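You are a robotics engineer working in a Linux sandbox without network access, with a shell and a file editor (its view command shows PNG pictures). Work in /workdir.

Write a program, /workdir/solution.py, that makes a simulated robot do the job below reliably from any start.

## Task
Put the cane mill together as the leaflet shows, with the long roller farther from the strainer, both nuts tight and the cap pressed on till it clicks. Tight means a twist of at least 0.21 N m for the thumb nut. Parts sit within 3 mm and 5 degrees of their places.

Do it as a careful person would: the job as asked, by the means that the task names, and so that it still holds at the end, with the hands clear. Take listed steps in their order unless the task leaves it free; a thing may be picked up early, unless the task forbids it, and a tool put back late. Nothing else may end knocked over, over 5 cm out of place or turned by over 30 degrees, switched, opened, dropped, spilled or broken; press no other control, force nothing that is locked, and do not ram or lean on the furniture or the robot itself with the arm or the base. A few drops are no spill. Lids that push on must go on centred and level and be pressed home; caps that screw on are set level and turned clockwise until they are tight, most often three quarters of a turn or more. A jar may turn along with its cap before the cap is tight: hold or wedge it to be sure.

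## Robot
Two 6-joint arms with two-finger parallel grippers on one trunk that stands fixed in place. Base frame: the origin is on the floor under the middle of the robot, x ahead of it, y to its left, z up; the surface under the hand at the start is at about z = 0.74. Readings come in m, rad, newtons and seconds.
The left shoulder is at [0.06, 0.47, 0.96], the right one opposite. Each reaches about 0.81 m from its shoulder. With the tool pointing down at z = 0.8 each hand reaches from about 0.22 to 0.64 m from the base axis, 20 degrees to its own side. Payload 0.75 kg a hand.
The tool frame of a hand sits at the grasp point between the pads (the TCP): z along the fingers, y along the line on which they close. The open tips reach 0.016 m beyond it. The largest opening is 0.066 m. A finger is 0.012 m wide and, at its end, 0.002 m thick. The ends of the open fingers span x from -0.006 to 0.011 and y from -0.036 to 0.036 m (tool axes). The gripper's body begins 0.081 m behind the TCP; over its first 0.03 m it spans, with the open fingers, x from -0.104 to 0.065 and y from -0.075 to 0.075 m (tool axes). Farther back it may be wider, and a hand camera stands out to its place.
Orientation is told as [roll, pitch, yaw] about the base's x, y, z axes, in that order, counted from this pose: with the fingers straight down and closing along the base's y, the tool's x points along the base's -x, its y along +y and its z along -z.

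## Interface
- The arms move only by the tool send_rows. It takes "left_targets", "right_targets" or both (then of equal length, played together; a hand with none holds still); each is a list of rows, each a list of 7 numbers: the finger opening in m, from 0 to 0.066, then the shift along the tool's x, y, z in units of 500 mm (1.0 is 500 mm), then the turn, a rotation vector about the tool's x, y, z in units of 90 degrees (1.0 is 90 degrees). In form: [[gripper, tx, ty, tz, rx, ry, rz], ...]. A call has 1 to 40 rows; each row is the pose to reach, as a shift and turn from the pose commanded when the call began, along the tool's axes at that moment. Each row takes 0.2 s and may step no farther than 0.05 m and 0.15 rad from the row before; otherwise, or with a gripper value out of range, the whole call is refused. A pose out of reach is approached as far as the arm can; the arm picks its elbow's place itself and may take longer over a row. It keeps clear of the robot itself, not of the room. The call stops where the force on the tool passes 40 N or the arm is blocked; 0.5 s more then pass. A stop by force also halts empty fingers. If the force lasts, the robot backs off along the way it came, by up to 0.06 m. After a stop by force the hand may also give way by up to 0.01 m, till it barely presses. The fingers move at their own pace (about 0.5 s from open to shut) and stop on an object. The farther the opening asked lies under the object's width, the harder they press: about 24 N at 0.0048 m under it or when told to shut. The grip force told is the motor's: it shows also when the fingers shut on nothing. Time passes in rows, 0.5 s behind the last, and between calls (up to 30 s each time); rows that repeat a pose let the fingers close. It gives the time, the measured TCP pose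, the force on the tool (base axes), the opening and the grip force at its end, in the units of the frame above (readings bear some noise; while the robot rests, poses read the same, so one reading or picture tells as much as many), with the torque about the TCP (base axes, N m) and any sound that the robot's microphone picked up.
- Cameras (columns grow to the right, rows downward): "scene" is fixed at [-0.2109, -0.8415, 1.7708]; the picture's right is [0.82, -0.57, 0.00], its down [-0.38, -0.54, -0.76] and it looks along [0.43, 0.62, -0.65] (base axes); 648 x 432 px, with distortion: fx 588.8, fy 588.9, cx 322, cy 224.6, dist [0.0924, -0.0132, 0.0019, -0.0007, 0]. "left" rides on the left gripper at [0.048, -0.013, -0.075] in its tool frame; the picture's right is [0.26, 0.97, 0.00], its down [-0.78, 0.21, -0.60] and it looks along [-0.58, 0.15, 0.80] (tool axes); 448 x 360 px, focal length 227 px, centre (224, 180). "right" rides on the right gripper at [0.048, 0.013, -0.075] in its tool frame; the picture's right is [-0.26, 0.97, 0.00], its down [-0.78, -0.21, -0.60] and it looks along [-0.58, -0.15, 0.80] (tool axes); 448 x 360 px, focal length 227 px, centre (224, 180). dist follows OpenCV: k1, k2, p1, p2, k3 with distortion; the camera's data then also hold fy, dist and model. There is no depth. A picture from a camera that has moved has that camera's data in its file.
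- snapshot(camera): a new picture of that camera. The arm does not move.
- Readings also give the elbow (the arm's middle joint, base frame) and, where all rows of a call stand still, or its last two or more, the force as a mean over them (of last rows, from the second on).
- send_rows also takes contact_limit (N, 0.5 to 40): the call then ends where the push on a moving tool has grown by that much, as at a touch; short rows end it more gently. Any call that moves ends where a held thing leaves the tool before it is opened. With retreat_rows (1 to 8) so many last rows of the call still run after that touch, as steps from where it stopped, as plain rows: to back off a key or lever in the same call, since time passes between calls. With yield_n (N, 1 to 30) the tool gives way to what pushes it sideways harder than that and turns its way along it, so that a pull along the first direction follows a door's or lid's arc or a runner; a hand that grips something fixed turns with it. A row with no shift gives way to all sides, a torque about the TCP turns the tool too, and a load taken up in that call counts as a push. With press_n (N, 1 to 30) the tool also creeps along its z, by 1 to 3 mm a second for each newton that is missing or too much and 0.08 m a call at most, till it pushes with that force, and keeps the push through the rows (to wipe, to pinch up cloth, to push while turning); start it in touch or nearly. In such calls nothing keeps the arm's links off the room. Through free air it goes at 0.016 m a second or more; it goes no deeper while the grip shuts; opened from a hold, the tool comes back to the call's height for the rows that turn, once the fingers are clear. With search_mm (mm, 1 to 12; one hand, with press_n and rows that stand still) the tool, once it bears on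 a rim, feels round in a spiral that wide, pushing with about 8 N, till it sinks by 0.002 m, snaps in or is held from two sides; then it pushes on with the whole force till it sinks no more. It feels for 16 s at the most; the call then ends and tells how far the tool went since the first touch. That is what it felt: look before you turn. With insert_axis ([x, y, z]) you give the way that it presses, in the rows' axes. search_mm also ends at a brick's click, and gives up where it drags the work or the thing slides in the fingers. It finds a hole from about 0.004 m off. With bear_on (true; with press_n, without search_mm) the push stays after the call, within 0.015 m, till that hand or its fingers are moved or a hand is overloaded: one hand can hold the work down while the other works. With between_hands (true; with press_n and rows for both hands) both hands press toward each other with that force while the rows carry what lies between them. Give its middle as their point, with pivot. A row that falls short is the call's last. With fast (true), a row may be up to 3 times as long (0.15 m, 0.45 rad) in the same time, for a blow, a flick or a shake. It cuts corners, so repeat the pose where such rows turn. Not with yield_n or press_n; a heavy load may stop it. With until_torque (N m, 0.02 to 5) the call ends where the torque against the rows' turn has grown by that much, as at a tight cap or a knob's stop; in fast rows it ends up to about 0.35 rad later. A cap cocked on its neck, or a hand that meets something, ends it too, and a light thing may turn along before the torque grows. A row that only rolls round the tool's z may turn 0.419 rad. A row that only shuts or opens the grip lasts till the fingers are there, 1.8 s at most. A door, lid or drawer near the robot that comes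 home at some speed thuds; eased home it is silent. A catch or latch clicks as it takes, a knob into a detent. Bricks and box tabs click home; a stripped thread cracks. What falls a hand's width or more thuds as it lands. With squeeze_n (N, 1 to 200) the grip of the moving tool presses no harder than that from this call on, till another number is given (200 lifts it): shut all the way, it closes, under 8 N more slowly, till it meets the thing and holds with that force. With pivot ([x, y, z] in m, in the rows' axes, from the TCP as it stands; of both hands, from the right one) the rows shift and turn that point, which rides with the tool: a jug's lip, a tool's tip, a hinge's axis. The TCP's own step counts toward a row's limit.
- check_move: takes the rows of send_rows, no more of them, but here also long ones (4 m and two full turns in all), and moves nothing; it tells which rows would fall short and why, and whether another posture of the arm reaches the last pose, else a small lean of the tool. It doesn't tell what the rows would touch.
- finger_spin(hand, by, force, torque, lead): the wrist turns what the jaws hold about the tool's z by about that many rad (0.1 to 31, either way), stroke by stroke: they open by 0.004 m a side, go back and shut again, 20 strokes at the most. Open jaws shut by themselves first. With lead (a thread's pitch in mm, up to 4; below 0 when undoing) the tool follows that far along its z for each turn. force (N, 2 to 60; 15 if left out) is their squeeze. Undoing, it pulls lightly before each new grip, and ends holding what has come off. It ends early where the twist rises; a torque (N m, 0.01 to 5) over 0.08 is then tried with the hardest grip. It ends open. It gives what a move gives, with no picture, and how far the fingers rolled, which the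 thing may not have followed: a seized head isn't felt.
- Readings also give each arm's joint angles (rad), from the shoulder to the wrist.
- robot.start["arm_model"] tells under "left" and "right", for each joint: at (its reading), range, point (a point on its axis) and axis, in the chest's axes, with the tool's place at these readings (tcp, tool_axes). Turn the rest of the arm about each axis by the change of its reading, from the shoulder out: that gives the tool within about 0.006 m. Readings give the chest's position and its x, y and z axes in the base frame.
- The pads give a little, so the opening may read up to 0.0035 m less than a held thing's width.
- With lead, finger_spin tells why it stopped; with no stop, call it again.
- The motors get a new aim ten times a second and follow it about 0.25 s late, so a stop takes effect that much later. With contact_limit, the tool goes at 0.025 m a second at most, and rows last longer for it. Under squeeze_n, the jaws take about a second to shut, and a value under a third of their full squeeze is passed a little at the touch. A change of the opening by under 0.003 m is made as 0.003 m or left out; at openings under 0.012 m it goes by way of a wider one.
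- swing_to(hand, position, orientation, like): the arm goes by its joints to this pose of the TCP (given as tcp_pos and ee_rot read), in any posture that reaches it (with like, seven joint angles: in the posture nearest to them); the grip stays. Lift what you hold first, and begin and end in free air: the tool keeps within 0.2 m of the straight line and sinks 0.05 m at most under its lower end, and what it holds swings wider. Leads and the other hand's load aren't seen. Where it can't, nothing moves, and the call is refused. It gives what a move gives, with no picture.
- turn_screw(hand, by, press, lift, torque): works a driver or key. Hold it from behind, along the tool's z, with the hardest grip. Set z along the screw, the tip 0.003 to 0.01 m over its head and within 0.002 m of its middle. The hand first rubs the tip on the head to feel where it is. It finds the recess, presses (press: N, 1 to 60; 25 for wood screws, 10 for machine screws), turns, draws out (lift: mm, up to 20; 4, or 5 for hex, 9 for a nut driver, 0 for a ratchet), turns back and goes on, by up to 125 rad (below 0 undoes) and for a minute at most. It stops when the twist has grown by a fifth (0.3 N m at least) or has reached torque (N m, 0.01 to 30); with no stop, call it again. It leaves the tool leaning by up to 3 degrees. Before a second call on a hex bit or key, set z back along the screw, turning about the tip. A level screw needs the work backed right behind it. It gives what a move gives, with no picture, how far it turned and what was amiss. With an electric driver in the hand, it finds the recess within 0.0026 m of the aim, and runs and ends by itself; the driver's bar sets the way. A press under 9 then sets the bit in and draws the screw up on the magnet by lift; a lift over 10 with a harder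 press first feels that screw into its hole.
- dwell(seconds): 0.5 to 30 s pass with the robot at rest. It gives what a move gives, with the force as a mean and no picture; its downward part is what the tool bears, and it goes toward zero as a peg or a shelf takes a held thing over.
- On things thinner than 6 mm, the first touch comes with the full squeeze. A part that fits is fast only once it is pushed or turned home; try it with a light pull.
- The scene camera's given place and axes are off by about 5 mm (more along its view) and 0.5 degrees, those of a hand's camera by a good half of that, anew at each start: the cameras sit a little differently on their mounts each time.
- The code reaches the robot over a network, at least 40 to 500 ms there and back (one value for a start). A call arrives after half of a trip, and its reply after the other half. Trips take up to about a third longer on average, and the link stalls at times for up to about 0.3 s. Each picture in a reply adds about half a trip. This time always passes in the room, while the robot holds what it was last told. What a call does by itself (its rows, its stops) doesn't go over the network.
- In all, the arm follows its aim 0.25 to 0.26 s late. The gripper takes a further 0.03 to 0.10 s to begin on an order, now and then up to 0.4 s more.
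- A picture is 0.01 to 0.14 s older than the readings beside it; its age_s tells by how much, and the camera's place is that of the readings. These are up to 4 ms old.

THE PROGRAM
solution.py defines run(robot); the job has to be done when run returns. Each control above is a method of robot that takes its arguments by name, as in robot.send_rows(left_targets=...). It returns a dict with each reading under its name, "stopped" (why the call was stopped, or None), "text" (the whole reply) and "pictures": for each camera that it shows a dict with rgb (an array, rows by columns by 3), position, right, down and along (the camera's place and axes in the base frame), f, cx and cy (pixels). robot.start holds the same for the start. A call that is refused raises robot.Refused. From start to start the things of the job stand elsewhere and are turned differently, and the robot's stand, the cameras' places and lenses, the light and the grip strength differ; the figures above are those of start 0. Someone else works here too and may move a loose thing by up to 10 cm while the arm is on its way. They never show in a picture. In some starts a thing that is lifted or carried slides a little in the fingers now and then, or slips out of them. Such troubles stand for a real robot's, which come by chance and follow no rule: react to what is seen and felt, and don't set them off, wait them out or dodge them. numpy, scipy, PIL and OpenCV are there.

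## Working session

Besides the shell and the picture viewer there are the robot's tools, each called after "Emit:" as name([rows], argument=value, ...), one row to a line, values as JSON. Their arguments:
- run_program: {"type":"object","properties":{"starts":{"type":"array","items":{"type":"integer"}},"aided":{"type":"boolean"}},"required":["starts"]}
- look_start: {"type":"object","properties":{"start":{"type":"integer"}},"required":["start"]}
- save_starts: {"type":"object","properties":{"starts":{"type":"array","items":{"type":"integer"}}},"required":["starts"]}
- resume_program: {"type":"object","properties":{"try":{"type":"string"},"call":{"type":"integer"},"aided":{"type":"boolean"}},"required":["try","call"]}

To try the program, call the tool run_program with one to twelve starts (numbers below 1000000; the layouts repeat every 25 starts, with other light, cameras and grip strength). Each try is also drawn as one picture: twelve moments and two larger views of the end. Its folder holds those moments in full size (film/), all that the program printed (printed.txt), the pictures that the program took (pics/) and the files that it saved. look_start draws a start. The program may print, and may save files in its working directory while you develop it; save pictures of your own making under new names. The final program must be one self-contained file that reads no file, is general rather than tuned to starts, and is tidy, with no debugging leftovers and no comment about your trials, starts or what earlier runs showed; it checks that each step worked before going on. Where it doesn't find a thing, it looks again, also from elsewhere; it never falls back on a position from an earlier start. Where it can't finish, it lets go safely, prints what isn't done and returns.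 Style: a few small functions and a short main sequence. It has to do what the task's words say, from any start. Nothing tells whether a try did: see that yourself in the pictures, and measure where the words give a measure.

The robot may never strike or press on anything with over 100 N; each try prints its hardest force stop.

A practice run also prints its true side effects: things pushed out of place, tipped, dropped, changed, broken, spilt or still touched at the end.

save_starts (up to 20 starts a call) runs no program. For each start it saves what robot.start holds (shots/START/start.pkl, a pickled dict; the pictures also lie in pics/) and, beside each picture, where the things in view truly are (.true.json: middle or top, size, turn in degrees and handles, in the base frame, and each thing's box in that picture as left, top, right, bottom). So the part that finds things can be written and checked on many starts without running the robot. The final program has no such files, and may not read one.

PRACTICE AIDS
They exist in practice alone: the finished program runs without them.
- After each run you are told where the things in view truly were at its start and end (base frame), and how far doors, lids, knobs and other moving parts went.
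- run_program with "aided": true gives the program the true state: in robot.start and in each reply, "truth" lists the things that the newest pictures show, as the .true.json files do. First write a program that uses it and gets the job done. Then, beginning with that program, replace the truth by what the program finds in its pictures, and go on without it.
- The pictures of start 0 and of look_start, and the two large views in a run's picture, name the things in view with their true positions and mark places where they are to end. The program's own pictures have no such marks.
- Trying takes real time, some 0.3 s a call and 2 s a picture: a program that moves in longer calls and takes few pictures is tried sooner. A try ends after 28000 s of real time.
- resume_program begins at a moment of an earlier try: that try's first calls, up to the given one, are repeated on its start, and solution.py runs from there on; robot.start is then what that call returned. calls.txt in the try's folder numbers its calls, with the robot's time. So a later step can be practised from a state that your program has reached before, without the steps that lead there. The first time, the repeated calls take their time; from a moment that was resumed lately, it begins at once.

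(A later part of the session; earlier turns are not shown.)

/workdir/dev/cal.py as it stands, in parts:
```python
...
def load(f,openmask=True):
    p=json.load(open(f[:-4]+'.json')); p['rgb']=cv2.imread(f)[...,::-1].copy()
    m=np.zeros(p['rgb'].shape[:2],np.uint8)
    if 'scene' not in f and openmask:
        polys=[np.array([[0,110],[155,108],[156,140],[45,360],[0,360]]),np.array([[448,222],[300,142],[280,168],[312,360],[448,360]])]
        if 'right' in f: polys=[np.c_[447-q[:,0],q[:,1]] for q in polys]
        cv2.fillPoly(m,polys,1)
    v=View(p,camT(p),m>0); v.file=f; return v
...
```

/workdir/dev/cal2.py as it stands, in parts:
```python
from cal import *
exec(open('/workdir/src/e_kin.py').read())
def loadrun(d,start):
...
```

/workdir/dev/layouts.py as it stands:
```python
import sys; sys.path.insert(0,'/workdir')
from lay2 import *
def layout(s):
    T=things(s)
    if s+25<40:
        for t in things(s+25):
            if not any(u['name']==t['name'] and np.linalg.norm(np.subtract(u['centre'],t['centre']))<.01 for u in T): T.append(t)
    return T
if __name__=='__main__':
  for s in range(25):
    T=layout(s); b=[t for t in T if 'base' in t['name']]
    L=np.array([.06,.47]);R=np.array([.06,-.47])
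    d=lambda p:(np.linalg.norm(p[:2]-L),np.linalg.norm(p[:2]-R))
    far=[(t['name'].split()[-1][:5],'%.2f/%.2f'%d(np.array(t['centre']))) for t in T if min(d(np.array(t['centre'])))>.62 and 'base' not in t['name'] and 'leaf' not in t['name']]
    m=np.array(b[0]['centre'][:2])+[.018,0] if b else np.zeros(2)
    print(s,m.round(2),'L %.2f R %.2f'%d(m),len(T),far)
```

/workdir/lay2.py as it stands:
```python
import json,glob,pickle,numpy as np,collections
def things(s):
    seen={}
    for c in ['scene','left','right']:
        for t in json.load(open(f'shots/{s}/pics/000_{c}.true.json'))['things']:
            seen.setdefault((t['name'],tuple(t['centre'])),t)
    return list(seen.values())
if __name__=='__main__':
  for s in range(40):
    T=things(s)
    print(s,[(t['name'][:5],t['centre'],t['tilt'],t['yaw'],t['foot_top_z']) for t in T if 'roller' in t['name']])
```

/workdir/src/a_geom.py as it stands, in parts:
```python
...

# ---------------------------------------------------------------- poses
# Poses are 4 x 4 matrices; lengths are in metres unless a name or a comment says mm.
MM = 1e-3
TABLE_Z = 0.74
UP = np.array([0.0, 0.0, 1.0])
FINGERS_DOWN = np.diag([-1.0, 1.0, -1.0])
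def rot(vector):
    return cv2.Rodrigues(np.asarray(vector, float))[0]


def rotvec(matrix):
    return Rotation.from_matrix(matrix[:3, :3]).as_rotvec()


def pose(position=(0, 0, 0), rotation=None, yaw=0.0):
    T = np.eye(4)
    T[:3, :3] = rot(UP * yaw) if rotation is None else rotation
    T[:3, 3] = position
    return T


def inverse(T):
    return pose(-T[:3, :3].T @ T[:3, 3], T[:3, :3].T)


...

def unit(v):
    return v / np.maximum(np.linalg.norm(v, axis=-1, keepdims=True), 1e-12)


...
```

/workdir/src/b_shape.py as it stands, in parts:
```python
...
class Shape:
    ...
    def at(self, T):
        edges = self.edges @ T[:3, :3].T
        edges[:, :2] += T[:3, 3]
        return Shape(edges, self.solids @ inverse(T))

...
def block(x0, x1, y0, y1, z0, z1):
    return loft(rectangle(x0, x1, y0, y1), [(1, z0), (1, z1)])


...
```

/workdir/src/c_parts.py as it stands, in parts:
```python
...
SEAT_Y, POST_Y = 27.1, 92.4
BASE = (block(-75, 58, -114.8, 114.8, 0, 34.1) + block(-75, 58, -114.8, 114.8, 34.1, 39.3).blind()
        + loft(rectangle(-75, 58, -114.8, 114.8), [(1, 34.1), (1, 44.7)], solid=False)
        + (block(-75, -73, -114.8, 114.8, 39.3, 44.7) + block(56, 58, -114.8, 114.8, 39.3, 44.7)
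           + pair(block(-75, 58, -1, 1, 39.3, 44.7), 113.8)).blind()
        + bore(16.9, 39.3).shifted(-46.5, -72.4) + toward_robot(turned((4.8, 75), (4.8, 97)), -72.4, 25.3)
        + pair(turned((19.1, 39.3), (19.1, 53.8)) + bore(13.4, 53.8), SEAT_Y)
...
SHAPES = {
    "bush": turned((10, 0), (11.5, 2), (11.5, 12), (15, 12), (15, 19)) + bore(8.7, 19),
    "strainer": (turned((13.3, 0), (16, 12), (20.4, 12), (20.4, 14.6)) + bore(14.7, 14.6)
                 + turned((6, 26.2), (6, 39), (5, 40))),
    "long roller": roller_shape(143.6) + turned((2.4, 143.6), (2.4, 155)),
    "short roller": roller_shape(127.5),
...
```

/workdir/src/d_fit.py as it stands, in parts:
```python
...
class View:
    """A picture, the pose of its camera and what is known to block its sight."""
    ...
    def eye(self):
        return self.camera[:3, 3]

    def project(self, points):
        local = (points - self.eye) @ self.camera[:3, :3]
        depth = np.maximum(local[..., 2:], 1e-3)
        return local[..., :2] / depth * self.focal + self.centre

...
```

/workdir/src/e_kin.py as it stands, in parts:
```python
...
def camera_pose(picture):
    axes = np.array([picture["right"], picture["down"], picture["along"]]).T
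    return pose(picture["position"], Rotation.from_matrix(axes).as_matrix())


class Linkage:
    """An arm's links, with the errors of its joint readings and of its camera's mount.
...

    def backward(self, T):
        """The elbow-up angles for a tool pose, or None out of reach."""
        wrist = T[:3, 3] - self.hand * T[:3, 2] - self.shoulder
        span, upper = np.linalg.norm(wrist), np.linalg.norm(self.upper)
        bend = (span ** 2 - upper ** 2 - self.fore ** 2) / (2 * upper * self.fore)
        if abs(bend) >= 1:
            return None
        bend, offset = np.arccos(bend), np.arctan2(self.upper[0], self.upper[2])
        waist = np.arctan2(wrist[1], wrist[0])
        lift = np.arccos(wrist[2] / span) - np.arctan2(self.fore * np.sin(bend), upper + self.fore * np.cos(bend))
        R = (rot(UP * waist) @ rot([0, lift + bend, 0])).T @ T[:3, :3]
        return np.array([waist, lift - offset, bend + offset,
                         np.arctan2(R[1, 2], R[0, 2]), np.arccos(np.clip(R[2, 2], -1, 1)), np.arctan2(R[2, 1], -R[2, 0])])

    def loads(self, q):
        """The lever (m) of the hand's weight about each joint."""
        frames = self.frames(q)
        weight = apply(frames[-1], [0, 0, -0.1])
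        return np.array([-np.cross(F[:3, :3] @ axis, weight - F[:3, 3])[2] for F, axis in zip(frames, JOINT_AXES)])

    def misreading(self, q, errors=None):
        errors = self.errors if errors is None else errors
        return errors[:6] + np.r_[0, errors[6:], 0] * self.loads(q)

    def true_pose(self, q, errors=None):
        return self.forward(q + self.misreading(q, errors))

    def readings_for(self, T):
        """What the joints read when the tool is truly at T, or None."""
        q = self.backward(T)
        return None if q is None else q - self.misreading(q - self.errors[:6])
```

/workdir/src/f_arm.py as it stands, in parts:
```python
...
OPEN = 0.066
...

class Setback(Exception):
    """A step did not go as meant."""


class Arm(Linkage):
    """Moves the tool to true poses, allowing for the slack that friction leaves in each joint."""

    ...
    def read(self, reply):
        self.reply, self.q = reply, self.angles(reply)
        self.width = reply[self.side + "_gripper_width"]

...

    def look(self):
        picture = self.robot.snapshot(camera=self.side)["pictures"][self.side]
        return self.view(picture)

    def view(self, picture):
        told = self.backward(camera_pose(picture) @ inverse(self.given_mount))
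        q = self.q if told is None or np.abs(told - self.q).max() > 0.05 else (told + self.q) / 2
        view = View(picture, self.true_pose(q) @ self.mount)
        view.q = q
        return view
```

View /workdir/v/a.png

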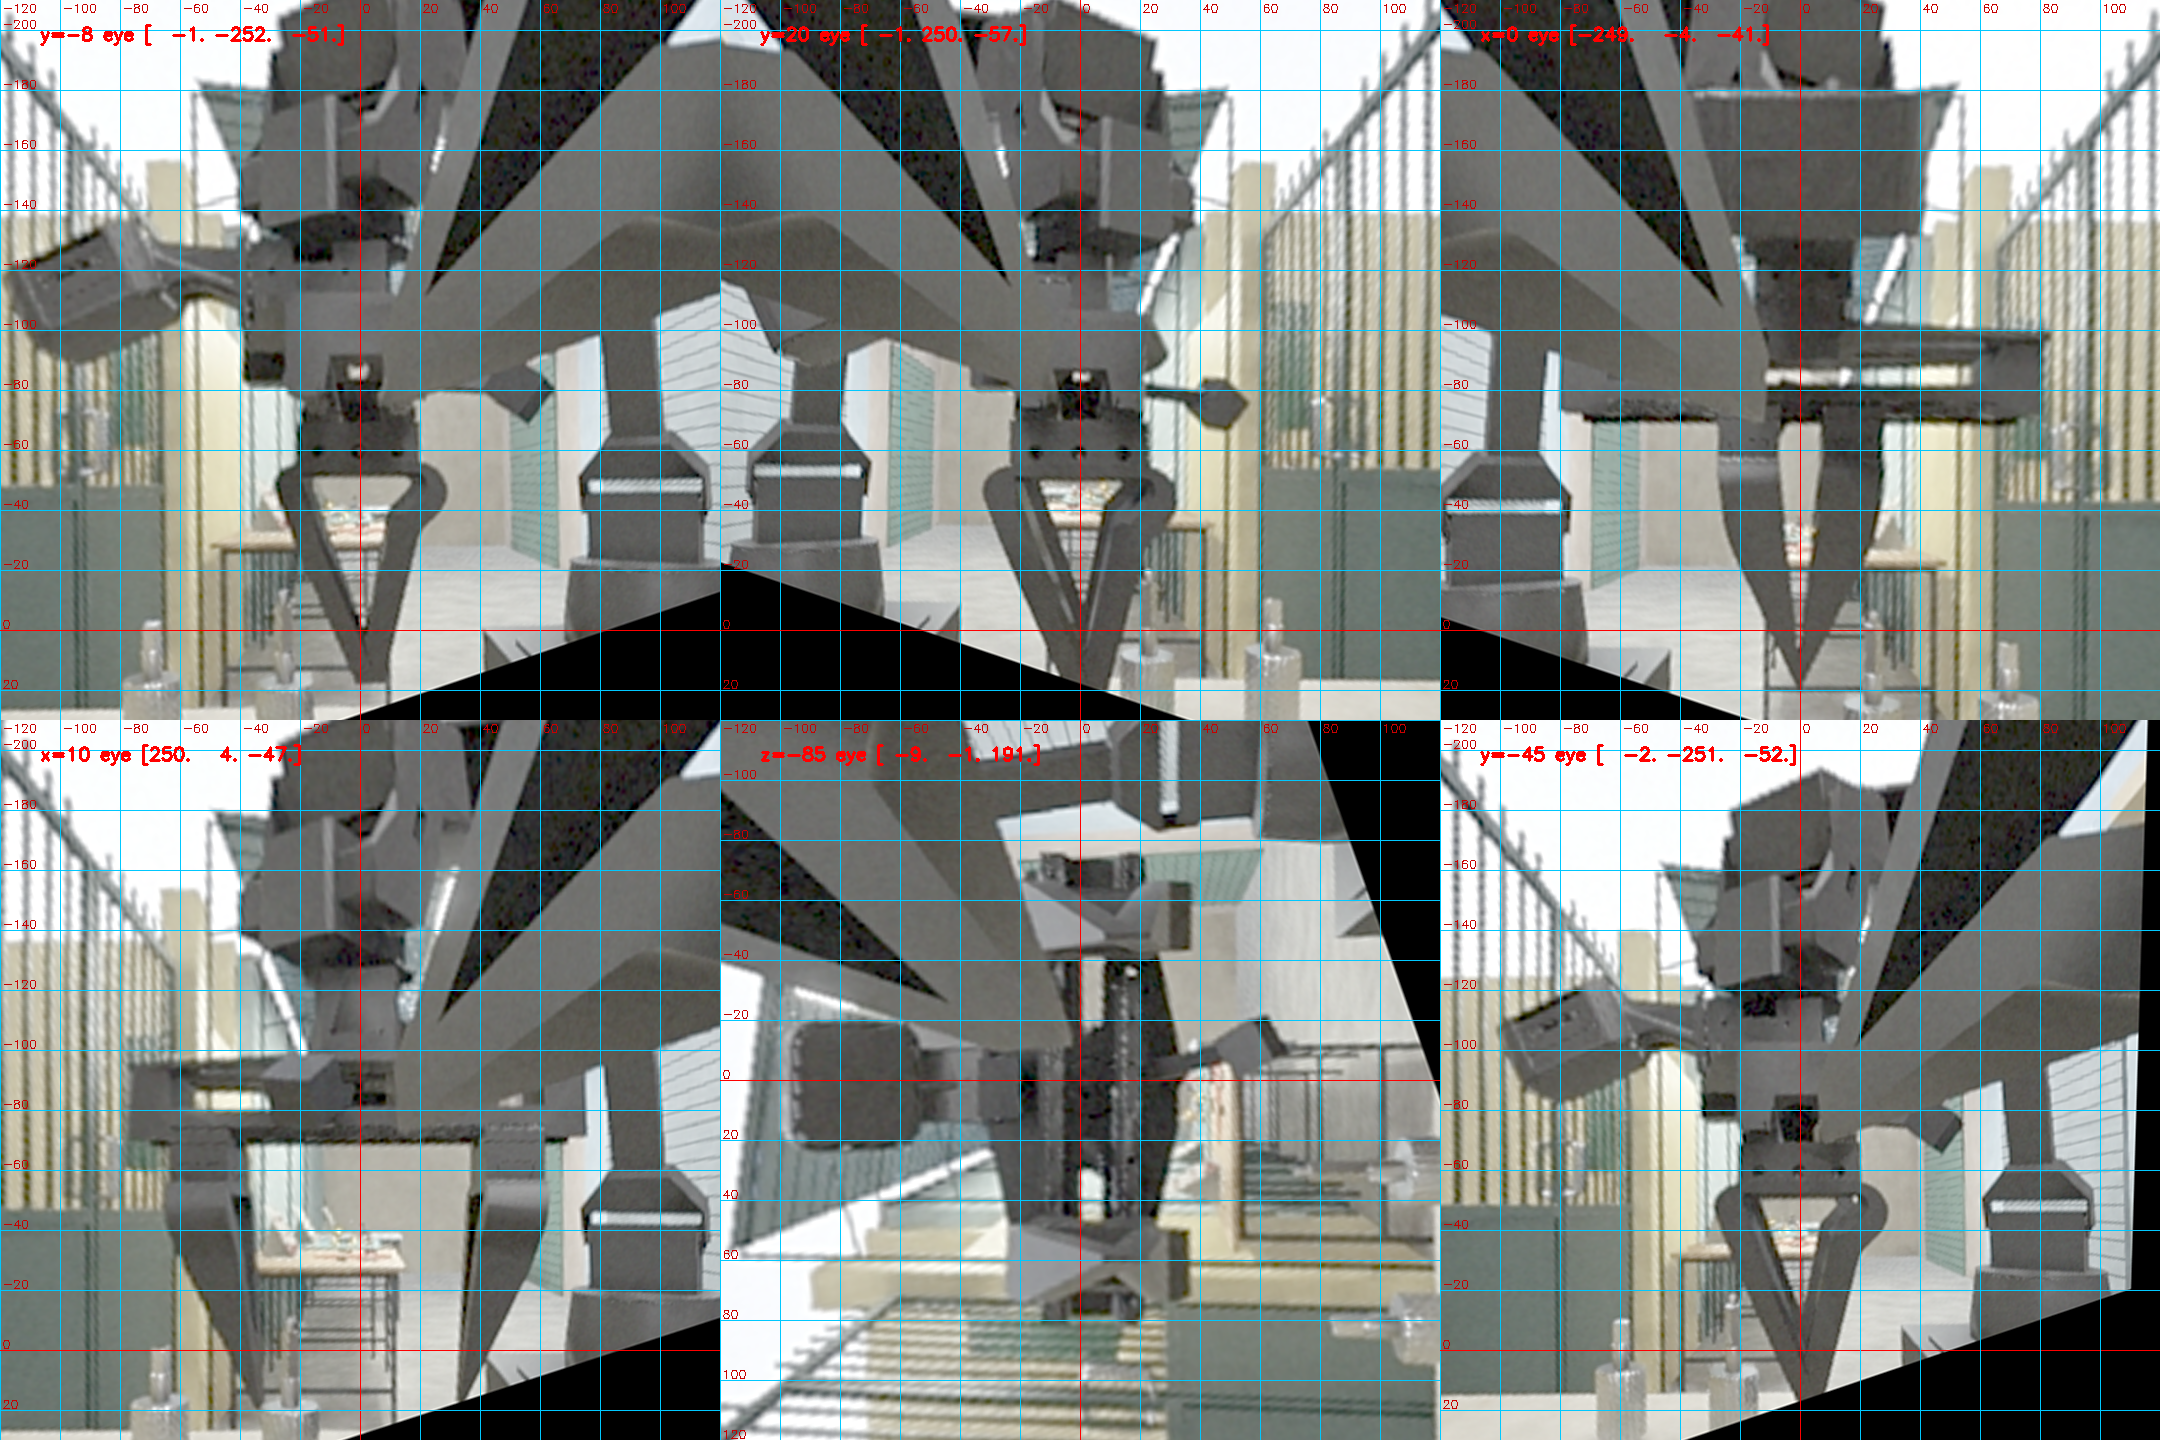

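```bash
cd /workdir
python - <<'E'
import re
s=open('/workdir/src/e_kin.py').read()
a=s.index('    def backward'); b=s.index('    def loads')
s=s[:a]+'''    def backward(self, T):
        """The angles, elbow up and wrist bent down, for one tool pose or many; NaN out of reach."""
        x, y, z = np.moveaxis(T[..., :3, 3] - self.hand * T[..., :3, 2] - self.shoulder, -1, 0)
        span, upper = np.sqrt(x * x + y * y + z * z), np.linalg.norm(self.upper)
        cosine = (span ** 2 - upper ** 2 - self.fore ** 2) / (2 * upper * self.fore)
        bend, offset = np.arccos(np.where(abs(cosine) < 1, cosine, np.nan)), np.arctan2(self.upper[0], self.upper[2])
        waist = np.arctan2(y, x)
        lift = np.arccos(z / span) - np.arctan2(self.fore * np.sin(bend), upper + self.fore * np.cos(bend))
        R = np.swapaxes(about(2, waist) @ about(1, lift + bend), -1, -2) @ T[..., :3, :3]
        return np.stack([waist, lift - offset, bend + offset, np.arctan2(R[..., 1, 2], R[..., 0, 2]),
                         np.arccos(np.clip(R[..., 2, 2], -1, 1)), np.arctan2(R[..., 2, 1], -R[..., 2, 0])], -1)

    def ease(self, q):
        """How far a posture is from the joints' ends and from a straight elbow or wrist: 1 is far, 0 is there."""
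        ends = np.minimum(q - self.limits[:, 0], self.limits[:, 1] - q).min(-1)
        return np.nan_to_num(np.minimum.reduce([(ends - 0.1) / 0.2, (q[..., 2] - 0.36) / 0.5, (q[..., 4] - 0.12) / 0.35]), nan=-1)

'''+s[b:]
s=s[:s.index('    def readings_for')]+'''    def readings_for(self, T):
        """What the joints read when the tool is truly at T."""
        q = self.backward(T)
        if np.isnan(q).any():
            raise Setback("a pose is out of reach")
        return q - self.misreading(q - self.errors[:6])
'''
open('/workdir/src/e_kin.py','w').write(s)
s=open('/workdir/src/a_geom.py').read()
s=s.replace('''def rotvec(''','''def about(axis, angles):
    """Rotations about the x, y or z axis."""
    R = np.tile(np.eye(3), np.shape(angles) + (1, 1))
    i, j = (axis + 1) % 3, (axis + 2) % 3
    R[..., i, i] = R[..., j, j] = np.cos(angles)
    R[..., j, i], R[..., i, j] = np.sin(angles), -np.sin(angles)
    return R


def rotvec(''')
s=s.replace('''def unit(''','''def raised(T, height):
    T = T.copy()
    T[..., 2, 3] += height
    return T


def aimed(heading, tilt):
    """The tool's axes when it leans by tilt toward the heading and its fingers close level."""
    return about(2, heading) @ about(1, -tilt) @ FINGERS_DOWN


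def unit(''')
s=s.replace('''# ---------------------------------------------------------------- poses''','''
class Setback(Exception):
    """A step did not go as meant."""


# ---------------------------------------------------------------- poses''')
open('/workdir/src/a_geom.py','w').write(s)
s=open('/workdir/src/f_arm.py').read()
s=s.replace('''class Setback(Exception):
    """A step did not go as meant."""


''','')
s=s[:s.index('    def look(self)')]+'''    def look(self):
        return self.view(self.robot.snapshot(camera=self.side)["pictures"][self.side])

    def view(self, picture):
        told = self.backward(camera_pose(picture) @ inverse(self.given_mount))
        q = (told + self.q) / 2 if np.abs(told - self.q).max() < 0.05 else self.q
        view = View(picture, self.mount)
        view.mask = finger_mask(view, self.width)
        view.q, view.camera = q, self.true_pose(q) @ self.mount
        return view
'''
open('/workdir/src/f_arm.py','w').write(s)
E
cat > src/e_room.py <<'E'


# ---------------------------------------------------------------- the gripper and the room around it (mm)

FINGER = np.array([[16, -1.2, 8.8, 0, 1.4], [0, -7.5, 12.2, 1, 8.5], [-20, -15, 16.5, 3, 18],
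                   [-32, -20, 20, 4.5, 23], [-44, -25, 29, 6, 28], [-70, -22, 22, 6, 28]])


def box_points(low, high, spacing, radius):
    axes = [np.linspace(a, b, int(np.ceil((b - a) / spacing)) + 1) for a, b in zip(low, high)]
    points = np.stack(np.meshgrid(*axes), -1).reshape(-1, 3)
    points = points[np.any((points == low) | (points == high), 1)]
    return np.c_[points, np.full(len(points), radius)]


def finger_balls(z, spacing, radius):
    _, x0, x1, y0, y1 = (np.interp(-z, -FINGER[:, 0], column) for column in FINGER.T)
    balls = box_points([x0, y0, z], [x1, y1, z], spacing, radius)
    return balls[(balls[:, 0] == x0) | (balls[:, 0] == x1) | (balls[:, 1] == y0) | (balls[:, 1] == y1)]


FINGER_BALLS = np.concatenate([finger_balls(z, 6, 0) for z in (11, 5, -1, -8)]
                              + [finger_balls(z, 10, 1.5) for z in (-16, -24, -32, -40, -48, -58)]) * MM
BODY_BALLS = np.concatenate([
    box_points([-15, -70, -94], [17, 70, -76], 14, 9), box_points([-98, -13, -120], [-30, 13, -95], 14, 13),
    box_points([30, -3, -80], [40, 3, -78], 10, 6), box_points([49, -14, -82], [57, 14, -77], 9, 11),
    [[0, 0, z, 38] for z in range(-110, -211, -20)]]) * MM


def gripper_balls(opening):
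    """Balls (x, y, z, radius) that cover the gripper but for the very tips."""
    finger = FINGER_BALLS + [0, opening / 2, 0, 0]
    return np.r_[finger, finger * [1, -1, 1, 1], BODY_BALLS]


def finger_mask(view, opening):
    mask = np.zeros(view.mask.shape, np.uint8)
    corners = FINGER[:, [[1, 3, 0], [1, 4, 0], [2, 3, 0], [2, 4, 0]]] * MM + [0, opening / 2, 0]
    for side in (1, -1):
        pixels = np.rint(view.project(corners * [1, side, 1])).astype(np.int32)
        for low, high in zip(pixels, pixels[1:]):
            cv2.fillConvexPoly(mask, cv2.convexHull(np.r_[low, high]), 1)
    return cv2.dilate(mask, np.ones((5, 5), np.uint8)) > 0


def edge_points(shape, count=1):
    a, b = shape.edges[:, :1], shape.edges[:, 1:2]
    return (a + (b - a) * (np.arange(count) / count)[:, None]).reshape(-1, 3)


class Terrain:
    """The heights of what stands on the table. A way that is free at its foot is free all the way up."""
    CELL, CORNER, SIZE = 0.0015, np.array([0.0, -0.8]), np.array([660, 1066])
    RINGS = np.array([0, 1, 2, 3, 4, 6, 8, 11, 15, 20, 26, 33, 42])

    def __init__(self, shapes):
        heights = np.full(self.SIZE, TABLE_Z, np.float32)
        for shape in shapes:
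            self.stamp(heights, shape)
        layers = []
        for ring in range(self.RINGS[-1] + 1):
            if ring in self.RINGS:
                layers.append(heights)
            heights = cv2.dilate(heights, cv2.getStructuringElement(cv2.MORPH_RECT if ring % 2 else cv2.MORPH_CROSS, (3, 3)))
        self.layers = np.stack(layers, -1)

    def cells(self, points):
        return np.clip(np.rint((points[..., :2] - self.CORNER) / self.CELL), 0, self.SIZE - 1).astype(int)

    def stamp(self, heights, shape):
        points = edge_points(shape, 6)
        cells = self.cells(points)
        np.maximum.at(heights, tuple(cells.T), points[:, 2])
        (i0, j0), (i1, j1) = cells.min(0), cells.max(0) + 1
        grid = np.stack(np.mgrid[i0:i1, j0:j1], -1) * self.CELL + self.CORNER
        for planes in shape.solids:
            slope = np.where(abs(planes[:, 2]) < 1e-6, 1e-6, planes[:, 2])
            levels = (self.CELL / 2 - grid @ planes[:, :2].T - planes[:, 3]) / slope
            top, bottom = levels[..., slope > 0].min(-1), levels[..., slope < 0].max(-1)
            heights[i0:i1, j0:j1] = np.maximum(heights[i0:i1, j0:j1], np.where(top > bottom, top - self.CELL / 2, 0))

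    def clearance(self, tools, balls):
        """The least gap (m) between the terrain and the balls, for each tool pose."""
        points = np.einsum("nij,bj->nbi", tools[:, :3, :3], balls[:, :3], optimize=True) + tools[:, None, :3, 3]
        cells = self.cells(points)
        above = points[..., 2:].astype(np.float32) - self.layers[cells[..., 0], cells[..., 1]]
        beside = (np.r_[0, self.RINGS[:-1] + 0.5] * self.CELL).astype(np.float32)
        gaps = np.sqrt((np.maximum(above, 0) ** 2 + beside ** 2).min(-1)) + np.minimum(above[..., 0], 0)
        return (gaps - balls[:, 3]).min(-1)
E
cat > src/g_plan.py <<'E'


# ---------------------------------------------------------------- choosing grasps

HEADINGS = 24
PAD = np.array([3.5, 0, 11]) * MM
LOW_TILTS, ALL_TILTS = (-30, -15, 0, 10, 20, 28, 35, 41), (-30, -15, 0, 10, 20, 28, 35, 41, 50, 60, 70, 80, 90)


class Grip:
    """A way to hold a part: where the fingertips end on it and its width there (mm), from which sides and how steeply."""

    def __init__(self, tips, width, sides=range(HEADINGS), tilts=LOW_TILTS, cost=0.0):
        self.width, self.opening = width * MM, min(OPEN, (width + 12) * MM)
        tilt, heading = np.meshgrid(np.radians(tilts), np.array(sides) * 2 * np.pi / HEADINGS)
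        self.tilts, self.tools = tilt.ravel(), np.tile(np.eye(4), (tilt.size, 1, 1))
        self.tools[:, :3, :3] = aimed(heading.ravel(), self.tilts)
        self.tools[:, :3, 3] = np.array(tips) * MM - self.tools[:, :3, :3] @ PAD
        self.tools = raised(self.tools, 0.005 * (np.cos(self.tilts) + np.abs(np.sin(self.tilts))))
        self.costs = cost + 0.2 * np.abs(self.tilts - 0.2)


ENDS, FLANKS = (6, 18), (0, 12)
ROLLER_GRIPS = [Grip((0, 0, 60), 46, tilts=ALL_TILTS), Grip((0, 0, 86), 14.6, tilts=ALL_TILTS, cost=0.15)]
GRIPS = {
    "bush": [Grip((0, 0, 12), 30)],
    "strainer": [Grip((0, 0, 27), 12, tilts=ALL_TILTS)],
    "long roller": ROLLER_GRIPS,
    "short roller": ROLLER_GRIPS,
    "guide": [Grip((15, 0, 66), 52, FLANKS, ALL_TILTS), Grip((15, 0, 72.5), 4, ENDS, ALL_TILTS, cost=0.2)],
    "bridge": [Grip((0, y, 1.5), 48, ENDS, cost=abs(y) / 150) for y in (0, -20, 20, -45, 45)],
    "nut": [Grip((0, 0, 5), 30)],
    "gear": [Grip((0, 0, 11), 26)],
    "crank": [Grip((0, 0, 4), 26.6)],
    "cap": [Grip((0, 0, 4), 24)],
}
SYMMETRY = {"guide": 1, "bridge": 2, "gear": 4, "crank": 4}
RISE = {"bush": 20, "strainer": 22, "long roller": 26, "short roller": 26, "guide": 23, "bridge": 72,
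        "nut": 22, "gear": 58, "crank": 36, "cap": 20}


def turns_of(kind, T):
    """The poses in which a part fits as well as in T."""
    count = SYMMETRY.get(kind, HEADINGS)
    return [T @ pose(yaw=2 * np.pi * k / count) for k in range(count)]


def merits(arm, terrain, tools, opening, rise):
    """How well the arm reaches each tool pose from above and keeps clear there: 1 is well, under 0 not at all."""
    merit = np.minimum(np.minimum(arm.ease(arm.backward(tools)), arm.ease(arm.backward(raised(tools, rise))) + 0.15), 1)
    near = np.flatnonzero(merit > 0)
    if len(near):
        merit[near] = np.minimum(merit[near], (terrain.clearance(tools[near], gripper_balls(opening)) - 0.001) / 0.008)
    return merit


@functools.cache
def fitting(kind, grip):
    """Which of a grip's tool poses keep clear of the part itself."""
    T = pose([0.5, 0, TABLE_Z + 0.2])
    return Terrain([SHAPES[kind].at(T)]).clearance(T @ grip.tools, gripper_balls(grip.opening)) > 0.002


class Plan:
    def __init__(self, score, arm, grip, tool, goal):
        self.score, self.arm, self.grip, self.tool, self.goal = score, arm, grip, tool, goal


def grasp_merits(arm, terrain, kind, grip, poses, rise):
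    """The merit of each of a grip's tool poses (columns) with the part in each of these poses (rows)."""
    tools = (np.array(poses)[:, None] @ grip.tools).reshape(-1, 4, 4)
    _, first, back = np.unique(np.round(tools[:, :3].reshape(-1, 12) + 1.23e-6, 4), axis=0, return_index=True, return_inverse=True)
    merit = merits(arm, terrain, tools[first], grip.opening, rise)[back].reshape(len(poses), -1)
    return np.where(fitting(kind, grip), merit, -1)


def plan_carry(arms, terrain, kind, start, goals, rise):
    """The best arm and grasp for taking a part from its start straight to one of the goals."""
    best = Plan(-1, None, None, None, None)
    for arm in arms:
        for grip in GRIPS[kind]:
            here = grasp_merits(arm, terrain, kind, grip, [start], 0.03)[0]
            if here.max() > 0:
                there = grasp_merits(arm, terrain, kind, grip, goals, rise)
                worst = np.minimum(here, there)
                scores = np.where(worst > 0, worst + 0.1 * (here + there) + 0.3 * np.exp(-grip.costs / 0.3) * np.minimum(1, 2 * worst), -1)
                g, k = np.unravel_index(scores.argmax(), scores.shape)
                if scores[g, k] > best.score:
                    best = Plan(scores[g, k], arm, grip, grip.tools[k], goals[g])
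                    best.info = here[k], there[g, k], np.degrees(grip.tilts[k])
    return best
E
sed -i '1i import functools\n' src/a_geom.py
cat > dev/world.py <<'E'
NAMES={'bronze bush':'bush','juice strainer':'strainer','feed guide':'guide','long roller':'long roller','short roller':'short roller','mill gear':'gear','mill bridge':'bridge','mill crank':'crank','thumb nut':'nut','shaft cap':'cap'}
MIDDLE={'bush':(0,0,9.5),'strainer':(0,0,20),'guide':(2,0,40),'long roller':(0,0,77.5),'short roller':(0,0,63.7),'gear':(0,0,11),'bridge':(0,0,5),'crank':(52.5,0,29),'nut':(0,0,8),'cap':(0,0,8.5)}
def from_truth(T):
    parts=[];mill=None;others=[]
    for t in T:
        c=np.array(t['centre']); a=np.radians(t['yaw']); k=NAMES.get(t['name'])
        if 'base' in t['name']: mill=pose([c[0]+.018,c[1],TABLE_Z])
        elif k is None:
            s=np.array(t['size'])*500; others.append(block(-s[0],s[0],-s[1],s[1],-s[2],s[2]).at(pose(c,yaw=a)))
        else:
            R=rot(UP*(a+(np.pi/2 if k in('guide','bridge') else 0)))
            P=pose(c-R@np.array(MIDDLE[k])*MM,R)
            if t.get('tilt',0)<3: P[2,3]=TABLE_Z if abs(P[2,3]-TABLE_Z)<.003 else P[2,3]
            parts.append([k,P,t])
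    return mill,parts,others
STEPS=[('bush',0,SEAT_Y,41.8),('bush',0,-SEAT_Y,41.8),('strainer',-46.5,-72.4,27.3),('long roller',0,SEAT_Y,44),('short roller',0,-SEAT_Y,44),('guide',-51.1,0,39.3),('bridge',0,0,132.4),
 ('bush',0,SEAT_Y,130.4),('bush',0,-SEAT_Y,130.4),('nut',0,POST_Y,142.4),('nut',0,-POST_Y,142.4),('gear',0,SEAT_Y,149.4),('gear',0,-SEAT_Y,149.4),('crank',0,SEAT_Y,171.4),('cap',0,SEAT_Y,187)]
E
cat > dev/src.py <<'E'
import glob,sys,pickle,time,json
sys.path.insert(0,'/workdir/dev')
for f in sorted(glob.glob('/workdir/src/*.py')): exec(compile(open(f).read(),f,'exec'))
np.set_printoptions(precision=2,suppress=True,linewidth=200)
E
cat > dev/tplan.py <<'E'
exec(open('/workdir/dev/src.py').read()); exec(open('/workdir/dev/world.py').read())
from layouts import layout
for s in map(int,sys.argv[1:]):
    st=pickle.load(open(f'/workdir/shots/{s}/start.pkl','rb')); arms=[Linkage(st,h) for h in('left','right')]
    mill,parts,others=from_truth(layout(s)); t=time.time()
    if mill is None: mill=pose([.52,0,TABLE_Z])
    if not any(o.edges[:,0,1].mean()>mill[1,3]+.1 for o in others): others.append(block(-36,36,-85,85,0,24).at(mill@pose([.06,.275,0])))
    done=[]; out=[]
    for k,x,y,z in STEPS:
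        G=mill@pose(np.array([x,y,z])*MM); best=None
        for p in parts:
            if p[0]==k:
                ter=Terrain([BASE.at(mill)]+others+done+[SHAPES[u[0]].at(u[1]) for u in parts if u is not p and u[2]['tilt']<3])
                pl=plan_carry(arms,ter,k,p[1],turns_of(k,G),(RISE[k] if not(k=='bush' and z>100) else 78)*MM)
                if best is None or pl.score>best[0].score: best=pl,p
        if best is None: out.append(k[:3]+':?'); done.append(SHAPES[k].at(G)); continue
        pl,p=best; parts=[u for u in parts if u is not p]; done.append(SHAPES[k].at(pl.goal if pl.arm else G))
        out.append(k[:3]+(':LY' if p[2]['tilt']>3 else ':XX' if pl.arm is None else ':%s%d/%.0f,%.0f'%(pl.arm.side[0],pl.info[2],pl.info[0]*9,pl.info[1]*9)))
    print(s,' '.join(out),'%.0fs'%(time.time()-t))
E
(python dev/tplan.py $(seq 0 12) > /tmp/p1.txt 2>&1 &); python dev/tplan.py $(seq 13 24) > /tmp/p2.txt 2>&1; sleep 15; cat /tmp/p1.txt /tmp/p2.txt
```

```text
0 bus:l20/9,4 bus:l20/9,4 str:l35/9,9 lon:l28/9,9 sho:l41/9,9 gui:r59/9,9 bri:l20/3,6 bus:l20/9,4 bus:r20/9,4 nut:l10/9,9 nut:XX gea:r35/9,9 gea:r20/9,9 cra:r28/8,9 cap:r28/8,9 3s
1 bus:l28/9,4 bus:l35/8,3 str:r20/9,9 lon:l50/9,9 sho:l70/9,9 gui:l70/9,9 bri:l-29/4,8 bus:r41/9,2 bus:r28/9,3 nut:l20/9,9 nut:r20/9,9 gea:r41/9,8 gea:r41/4,9 cra:r35/7,8 cap:r35/7,8 2s
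2 bus:l28/9,4 bus:l35/9,3 str:r20/9,9 lon:l50/9,9 sho:r50/4,9 gui:l70/9,9 bri:l28/5,6 bus:l35/3,3 bus:r28/9,3 nut:l20/9,9 nut:r20/9,9 gea:r41/9,9 gea:r35/7,8 cra:r35/7,8 cap:r35/7,8 2s
3 bus:r20/9,4 bus:r20/9,4 str:XX lon:l35/9,9 sho:l59/9,4 gui:r10/6,4 bri:l41/4,6 bus:r28/9,3 bus:XX nut:l20/9,9 nut:r10/9,9 gea:r28/9,9 gea:r20/9,9 cra:r28/8,9 cap:r28/8,9 2s
4 bus:l20/9,4 bus:r20/9,4 str:r20/9,9 lon:l28/9,9 sho:l41/9,9 gui:l50/9,6 bri:l28/5,8 bus:l20/9,4 bus:r20/9,4 nut:l10/9,9 nut:r35/8,8 gea:r35/9,9 gea:XX cra:r28/8,9 cap:r28/8,9 2s
5 bus:r0/9,5 bus:r10/9,5 str:r20/9,9 lon:l28/9,9 sho:LY gui:r20/9,6 bri:XX bus:l28/9,3 bus:r-29/3,3 nut:r10/9,9 nut:XX gea:r10/9,9 gea:r20/9,9 cra:r0/9,9 cap:r0/9,9 2s
6 bus:l20/9,4 bus:l20/9,4 str:r20/9,9 lon:l28/9,9 sho:l50/9,9 gui:l59/9,9 bri:l20/5,9 bus:r28/9,3 bus:r20/9,4 nut:l35/8,8 nut:r10/9,9 gea:r35/9,9 gea:r20/9,9 cra:XX cap:r28/8,9 2s
7 bus:r10/9,5 bus:r10/9,5 str:r20/9,9 lon:l50/9,9 sho:l59/9,9 gui:r28/8,6 bri:l28/5,7 bus:l28/9,3 bus:l41/9,2 nut:l20/9,9 nut:r35/7,8 gea:r20/9,9 gea:r10/9,9 cra:r20/8,9 cap:r20/8,9 2s
8 bus:l10/5,5 bus:l20/5,4 str:l20/9,9 lon:l28/9,9 sho:l10/9,9 gui:l20/9,6 bri:l0/6,9 bus:l20/6,4 bus:r28/9,3 nut:l20/9,9 nut:r20/9,9 gea:r41/9,8 gea:r35/9,9 cra:r41/7,8 cap:r41/7,8 2s
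9 bus:l0/9,5 bus:l10/9,5 str:r20/9,9 lon:l35/9,9 sho:l35/9,9 gui:l59/9,9 bri:XX bus:l10/9,4 bus:l20/9,4 nut:l10/9,9 nut:r20/9,9 gea:r41/9,9 gea:r28/9,9 cra:r41/7,9 cap:r41/7,9 2s
10 bus:l0/9,5 bus:l10/9,5 str:r20/9,9 lon:l28/9,9 sho:l35/9,9 gui:l28/9,6 bri:l20/5,9 bus:r41/9,2 bus:r28/9,3 nut:l10/9,9 nut:r20/9,9 gea:r41/9,9 gea:r28/9,9 cra:r41/7,9 cap:XX 2s
11 bus:r10/9,5 bus:r28/6,4 str:r59/1,9 lon:LY sho:r59/1,9 gui:r35/9,6 bri:XX bus:l41/9,2 bus:XX nut:l35/8,8 nut:r0/9,9 gea:r20/9,9 gea:r41/6,9 cra:r20/8,9 cap:r20/8,9 2s
12 bus:l10/9,5 bus:r0/9,5 str:l20/9,9 lon:l50/9,9 sho:LY gui:XX bri:l20/5,9 bus:l10/9,4 bus:l20/9,4 nut:l10/9,9 nut:r10/9,9 gea:r28/9,9 gea:r10/9,9 cra:r20/8,8 cap:l10/9,9 2s
13 bus:r10/9,5 bus:l35/9,3 str:r20/9,9 lon:l50/9,9 sho:l70/9,8 gui:l59/0,7 bri:l35/4,4 bus:l28/9,3 bus:l41/7,2 nut:l20/9,9 nut:r10/9,9 gea:r20/9,9 gea:r10/9,9 cra:r20/8,9 cap:r20/8,9 3s
14 bus:l28/9,4 bus:l28/9,3 str:r20/9,9 lon:l50/9,9 sho:l70/9,9 gui:r35/9,6 bri:l28/5,6 bus:r41/9,2 bus:r28/9,3 nut:l20/9,9 nut:r-14/9,9 gea:r41/9,9 gea:r28/9,9 cra:r35/7,8 cap:r35/7,8 2s
15 bus:r20/9,4 bus:l35/9,3 str:r20/9,9 lon:l50/9,9 sho:l70/9,8 gui:r59/9,9 bri:l28/5,7 bus:r20/9,4 bus:l41/9,2 nut:l20/9,9 nut:r10/9,9 gea:r20/9,9 gea:r20/9,9 cra:r20/8,9 cap:r20/8,9 2s
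16 bus:l0/9,5 bus:l10/9,5 str:l20/9,9 lon:l28/9,9 sho:l10/9,9 gui:l20/9,6 bri:l0/6,9 bus:l0/9,4 bus:l10/5,4 nut:l10/9,9 nut:r35/8,8 gea:l41/2,9 gea:XX cra:l35/5,9 cap:l20/8,9 2s
17 bus:l10/9,5 bus:r0/9,5 str:l20/9,9 lon:r28/9,9 sho:l41/9,9 gui:l59/9,9 bri:l20/5,9 bus:r-14/5,4 bus:? nut:l10/9,9 nut:r35/8,8 gea:r28/9,9 gea:r10/9,9 cra:r20/8,9 cap:r20/8,9 2s
18 bus:r0/9,5 bus:r0/9,5 str:r50/2,9 lon:LY sho:LY gui:XX bri:l41/4,8 bus:r10/9,4 bus:r28/3,3 nut:r20/9,9 nut:r10/9,9 gea:r10/9,9 gea:r10/9,9 cra:r10/9,9 cap:r10/9,9 2s
19 bus:l41/9,2 bus:r41/9,3 str:r20/9,9 lon:l35/9,9 sho:l80/1,4 gui:l41/9,5 bri:XX bus:l-29/9,3 bus:r-29/9,3 nut:l28/9,9 nut:r28/9,9 gea:r41/9,3 gea:r41/8,8 cra:r41/4,2 cap:r41/7,4 2s
20 bus:l28/9,4 bus:l35/9,3 str:r20/9,9 lon:l50/9,9 sho:r35/9,9 gui:XX bri:l28/5,6 bus:l28/6,3 bus:r28/9,3 nut:l20/9,9 nut:r41/3,8 gea:r41/9,9 gea:r28/9,9 cra:r35/7,8 cap:l28/8,9 2s
21 bus:r20/9,4 bus:r20/9,4 str:r20/9,9 lon:LY sho:l59/9,5 gui:l41/6,0 bri:XX bus:l-29/9,3 bus:XX nut:l20/9,9 nut:r10/9,9 gea:r28/9,9 gea:r20/9,9 cra:r28/8,9 cap:r28/8,9 2s
22 bus:l20/9,4 bus:l20/9,4 str:r20/9,9 lon:l28/9,9 sho:l50/9,9 gui:r59/9,3 bri:l28/5,6 bus:l28/5,3 bus:r-29/9,3 nut:l10/9,9 nut:r20/9,9 gea:r41/9,2 gea:r41/5,9 cra:r41/7,3 cap:r41/7,3 2s
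23 bus:r10/9,5 bus:r10/9,5 str:r20/9,9 lon:l50/8,9 sho:l70/9,8 gui:l59/9,7 bri:l35/4,4 bus:l28/9,3 bus:l41/7,2 nut:l20/9,9 nut:r10/9,9 gea:r20/9,9 gea:r10/9,9 cra:r20/8,9 cap:r20/8,9 2s
24 bus:r20/9,4 bus:r20/9,4 str:r41/4,9 lon:LY sho:l59/9,5 gui:l50/6,3 bri:XX bus:l-29/9,3 bus:XX nut:l20/9,9 nut:r10/9,9 gea:r28/9,9 gea:r20/9,9 cra:r28/8,9 cap:r28/8,9 2s
```

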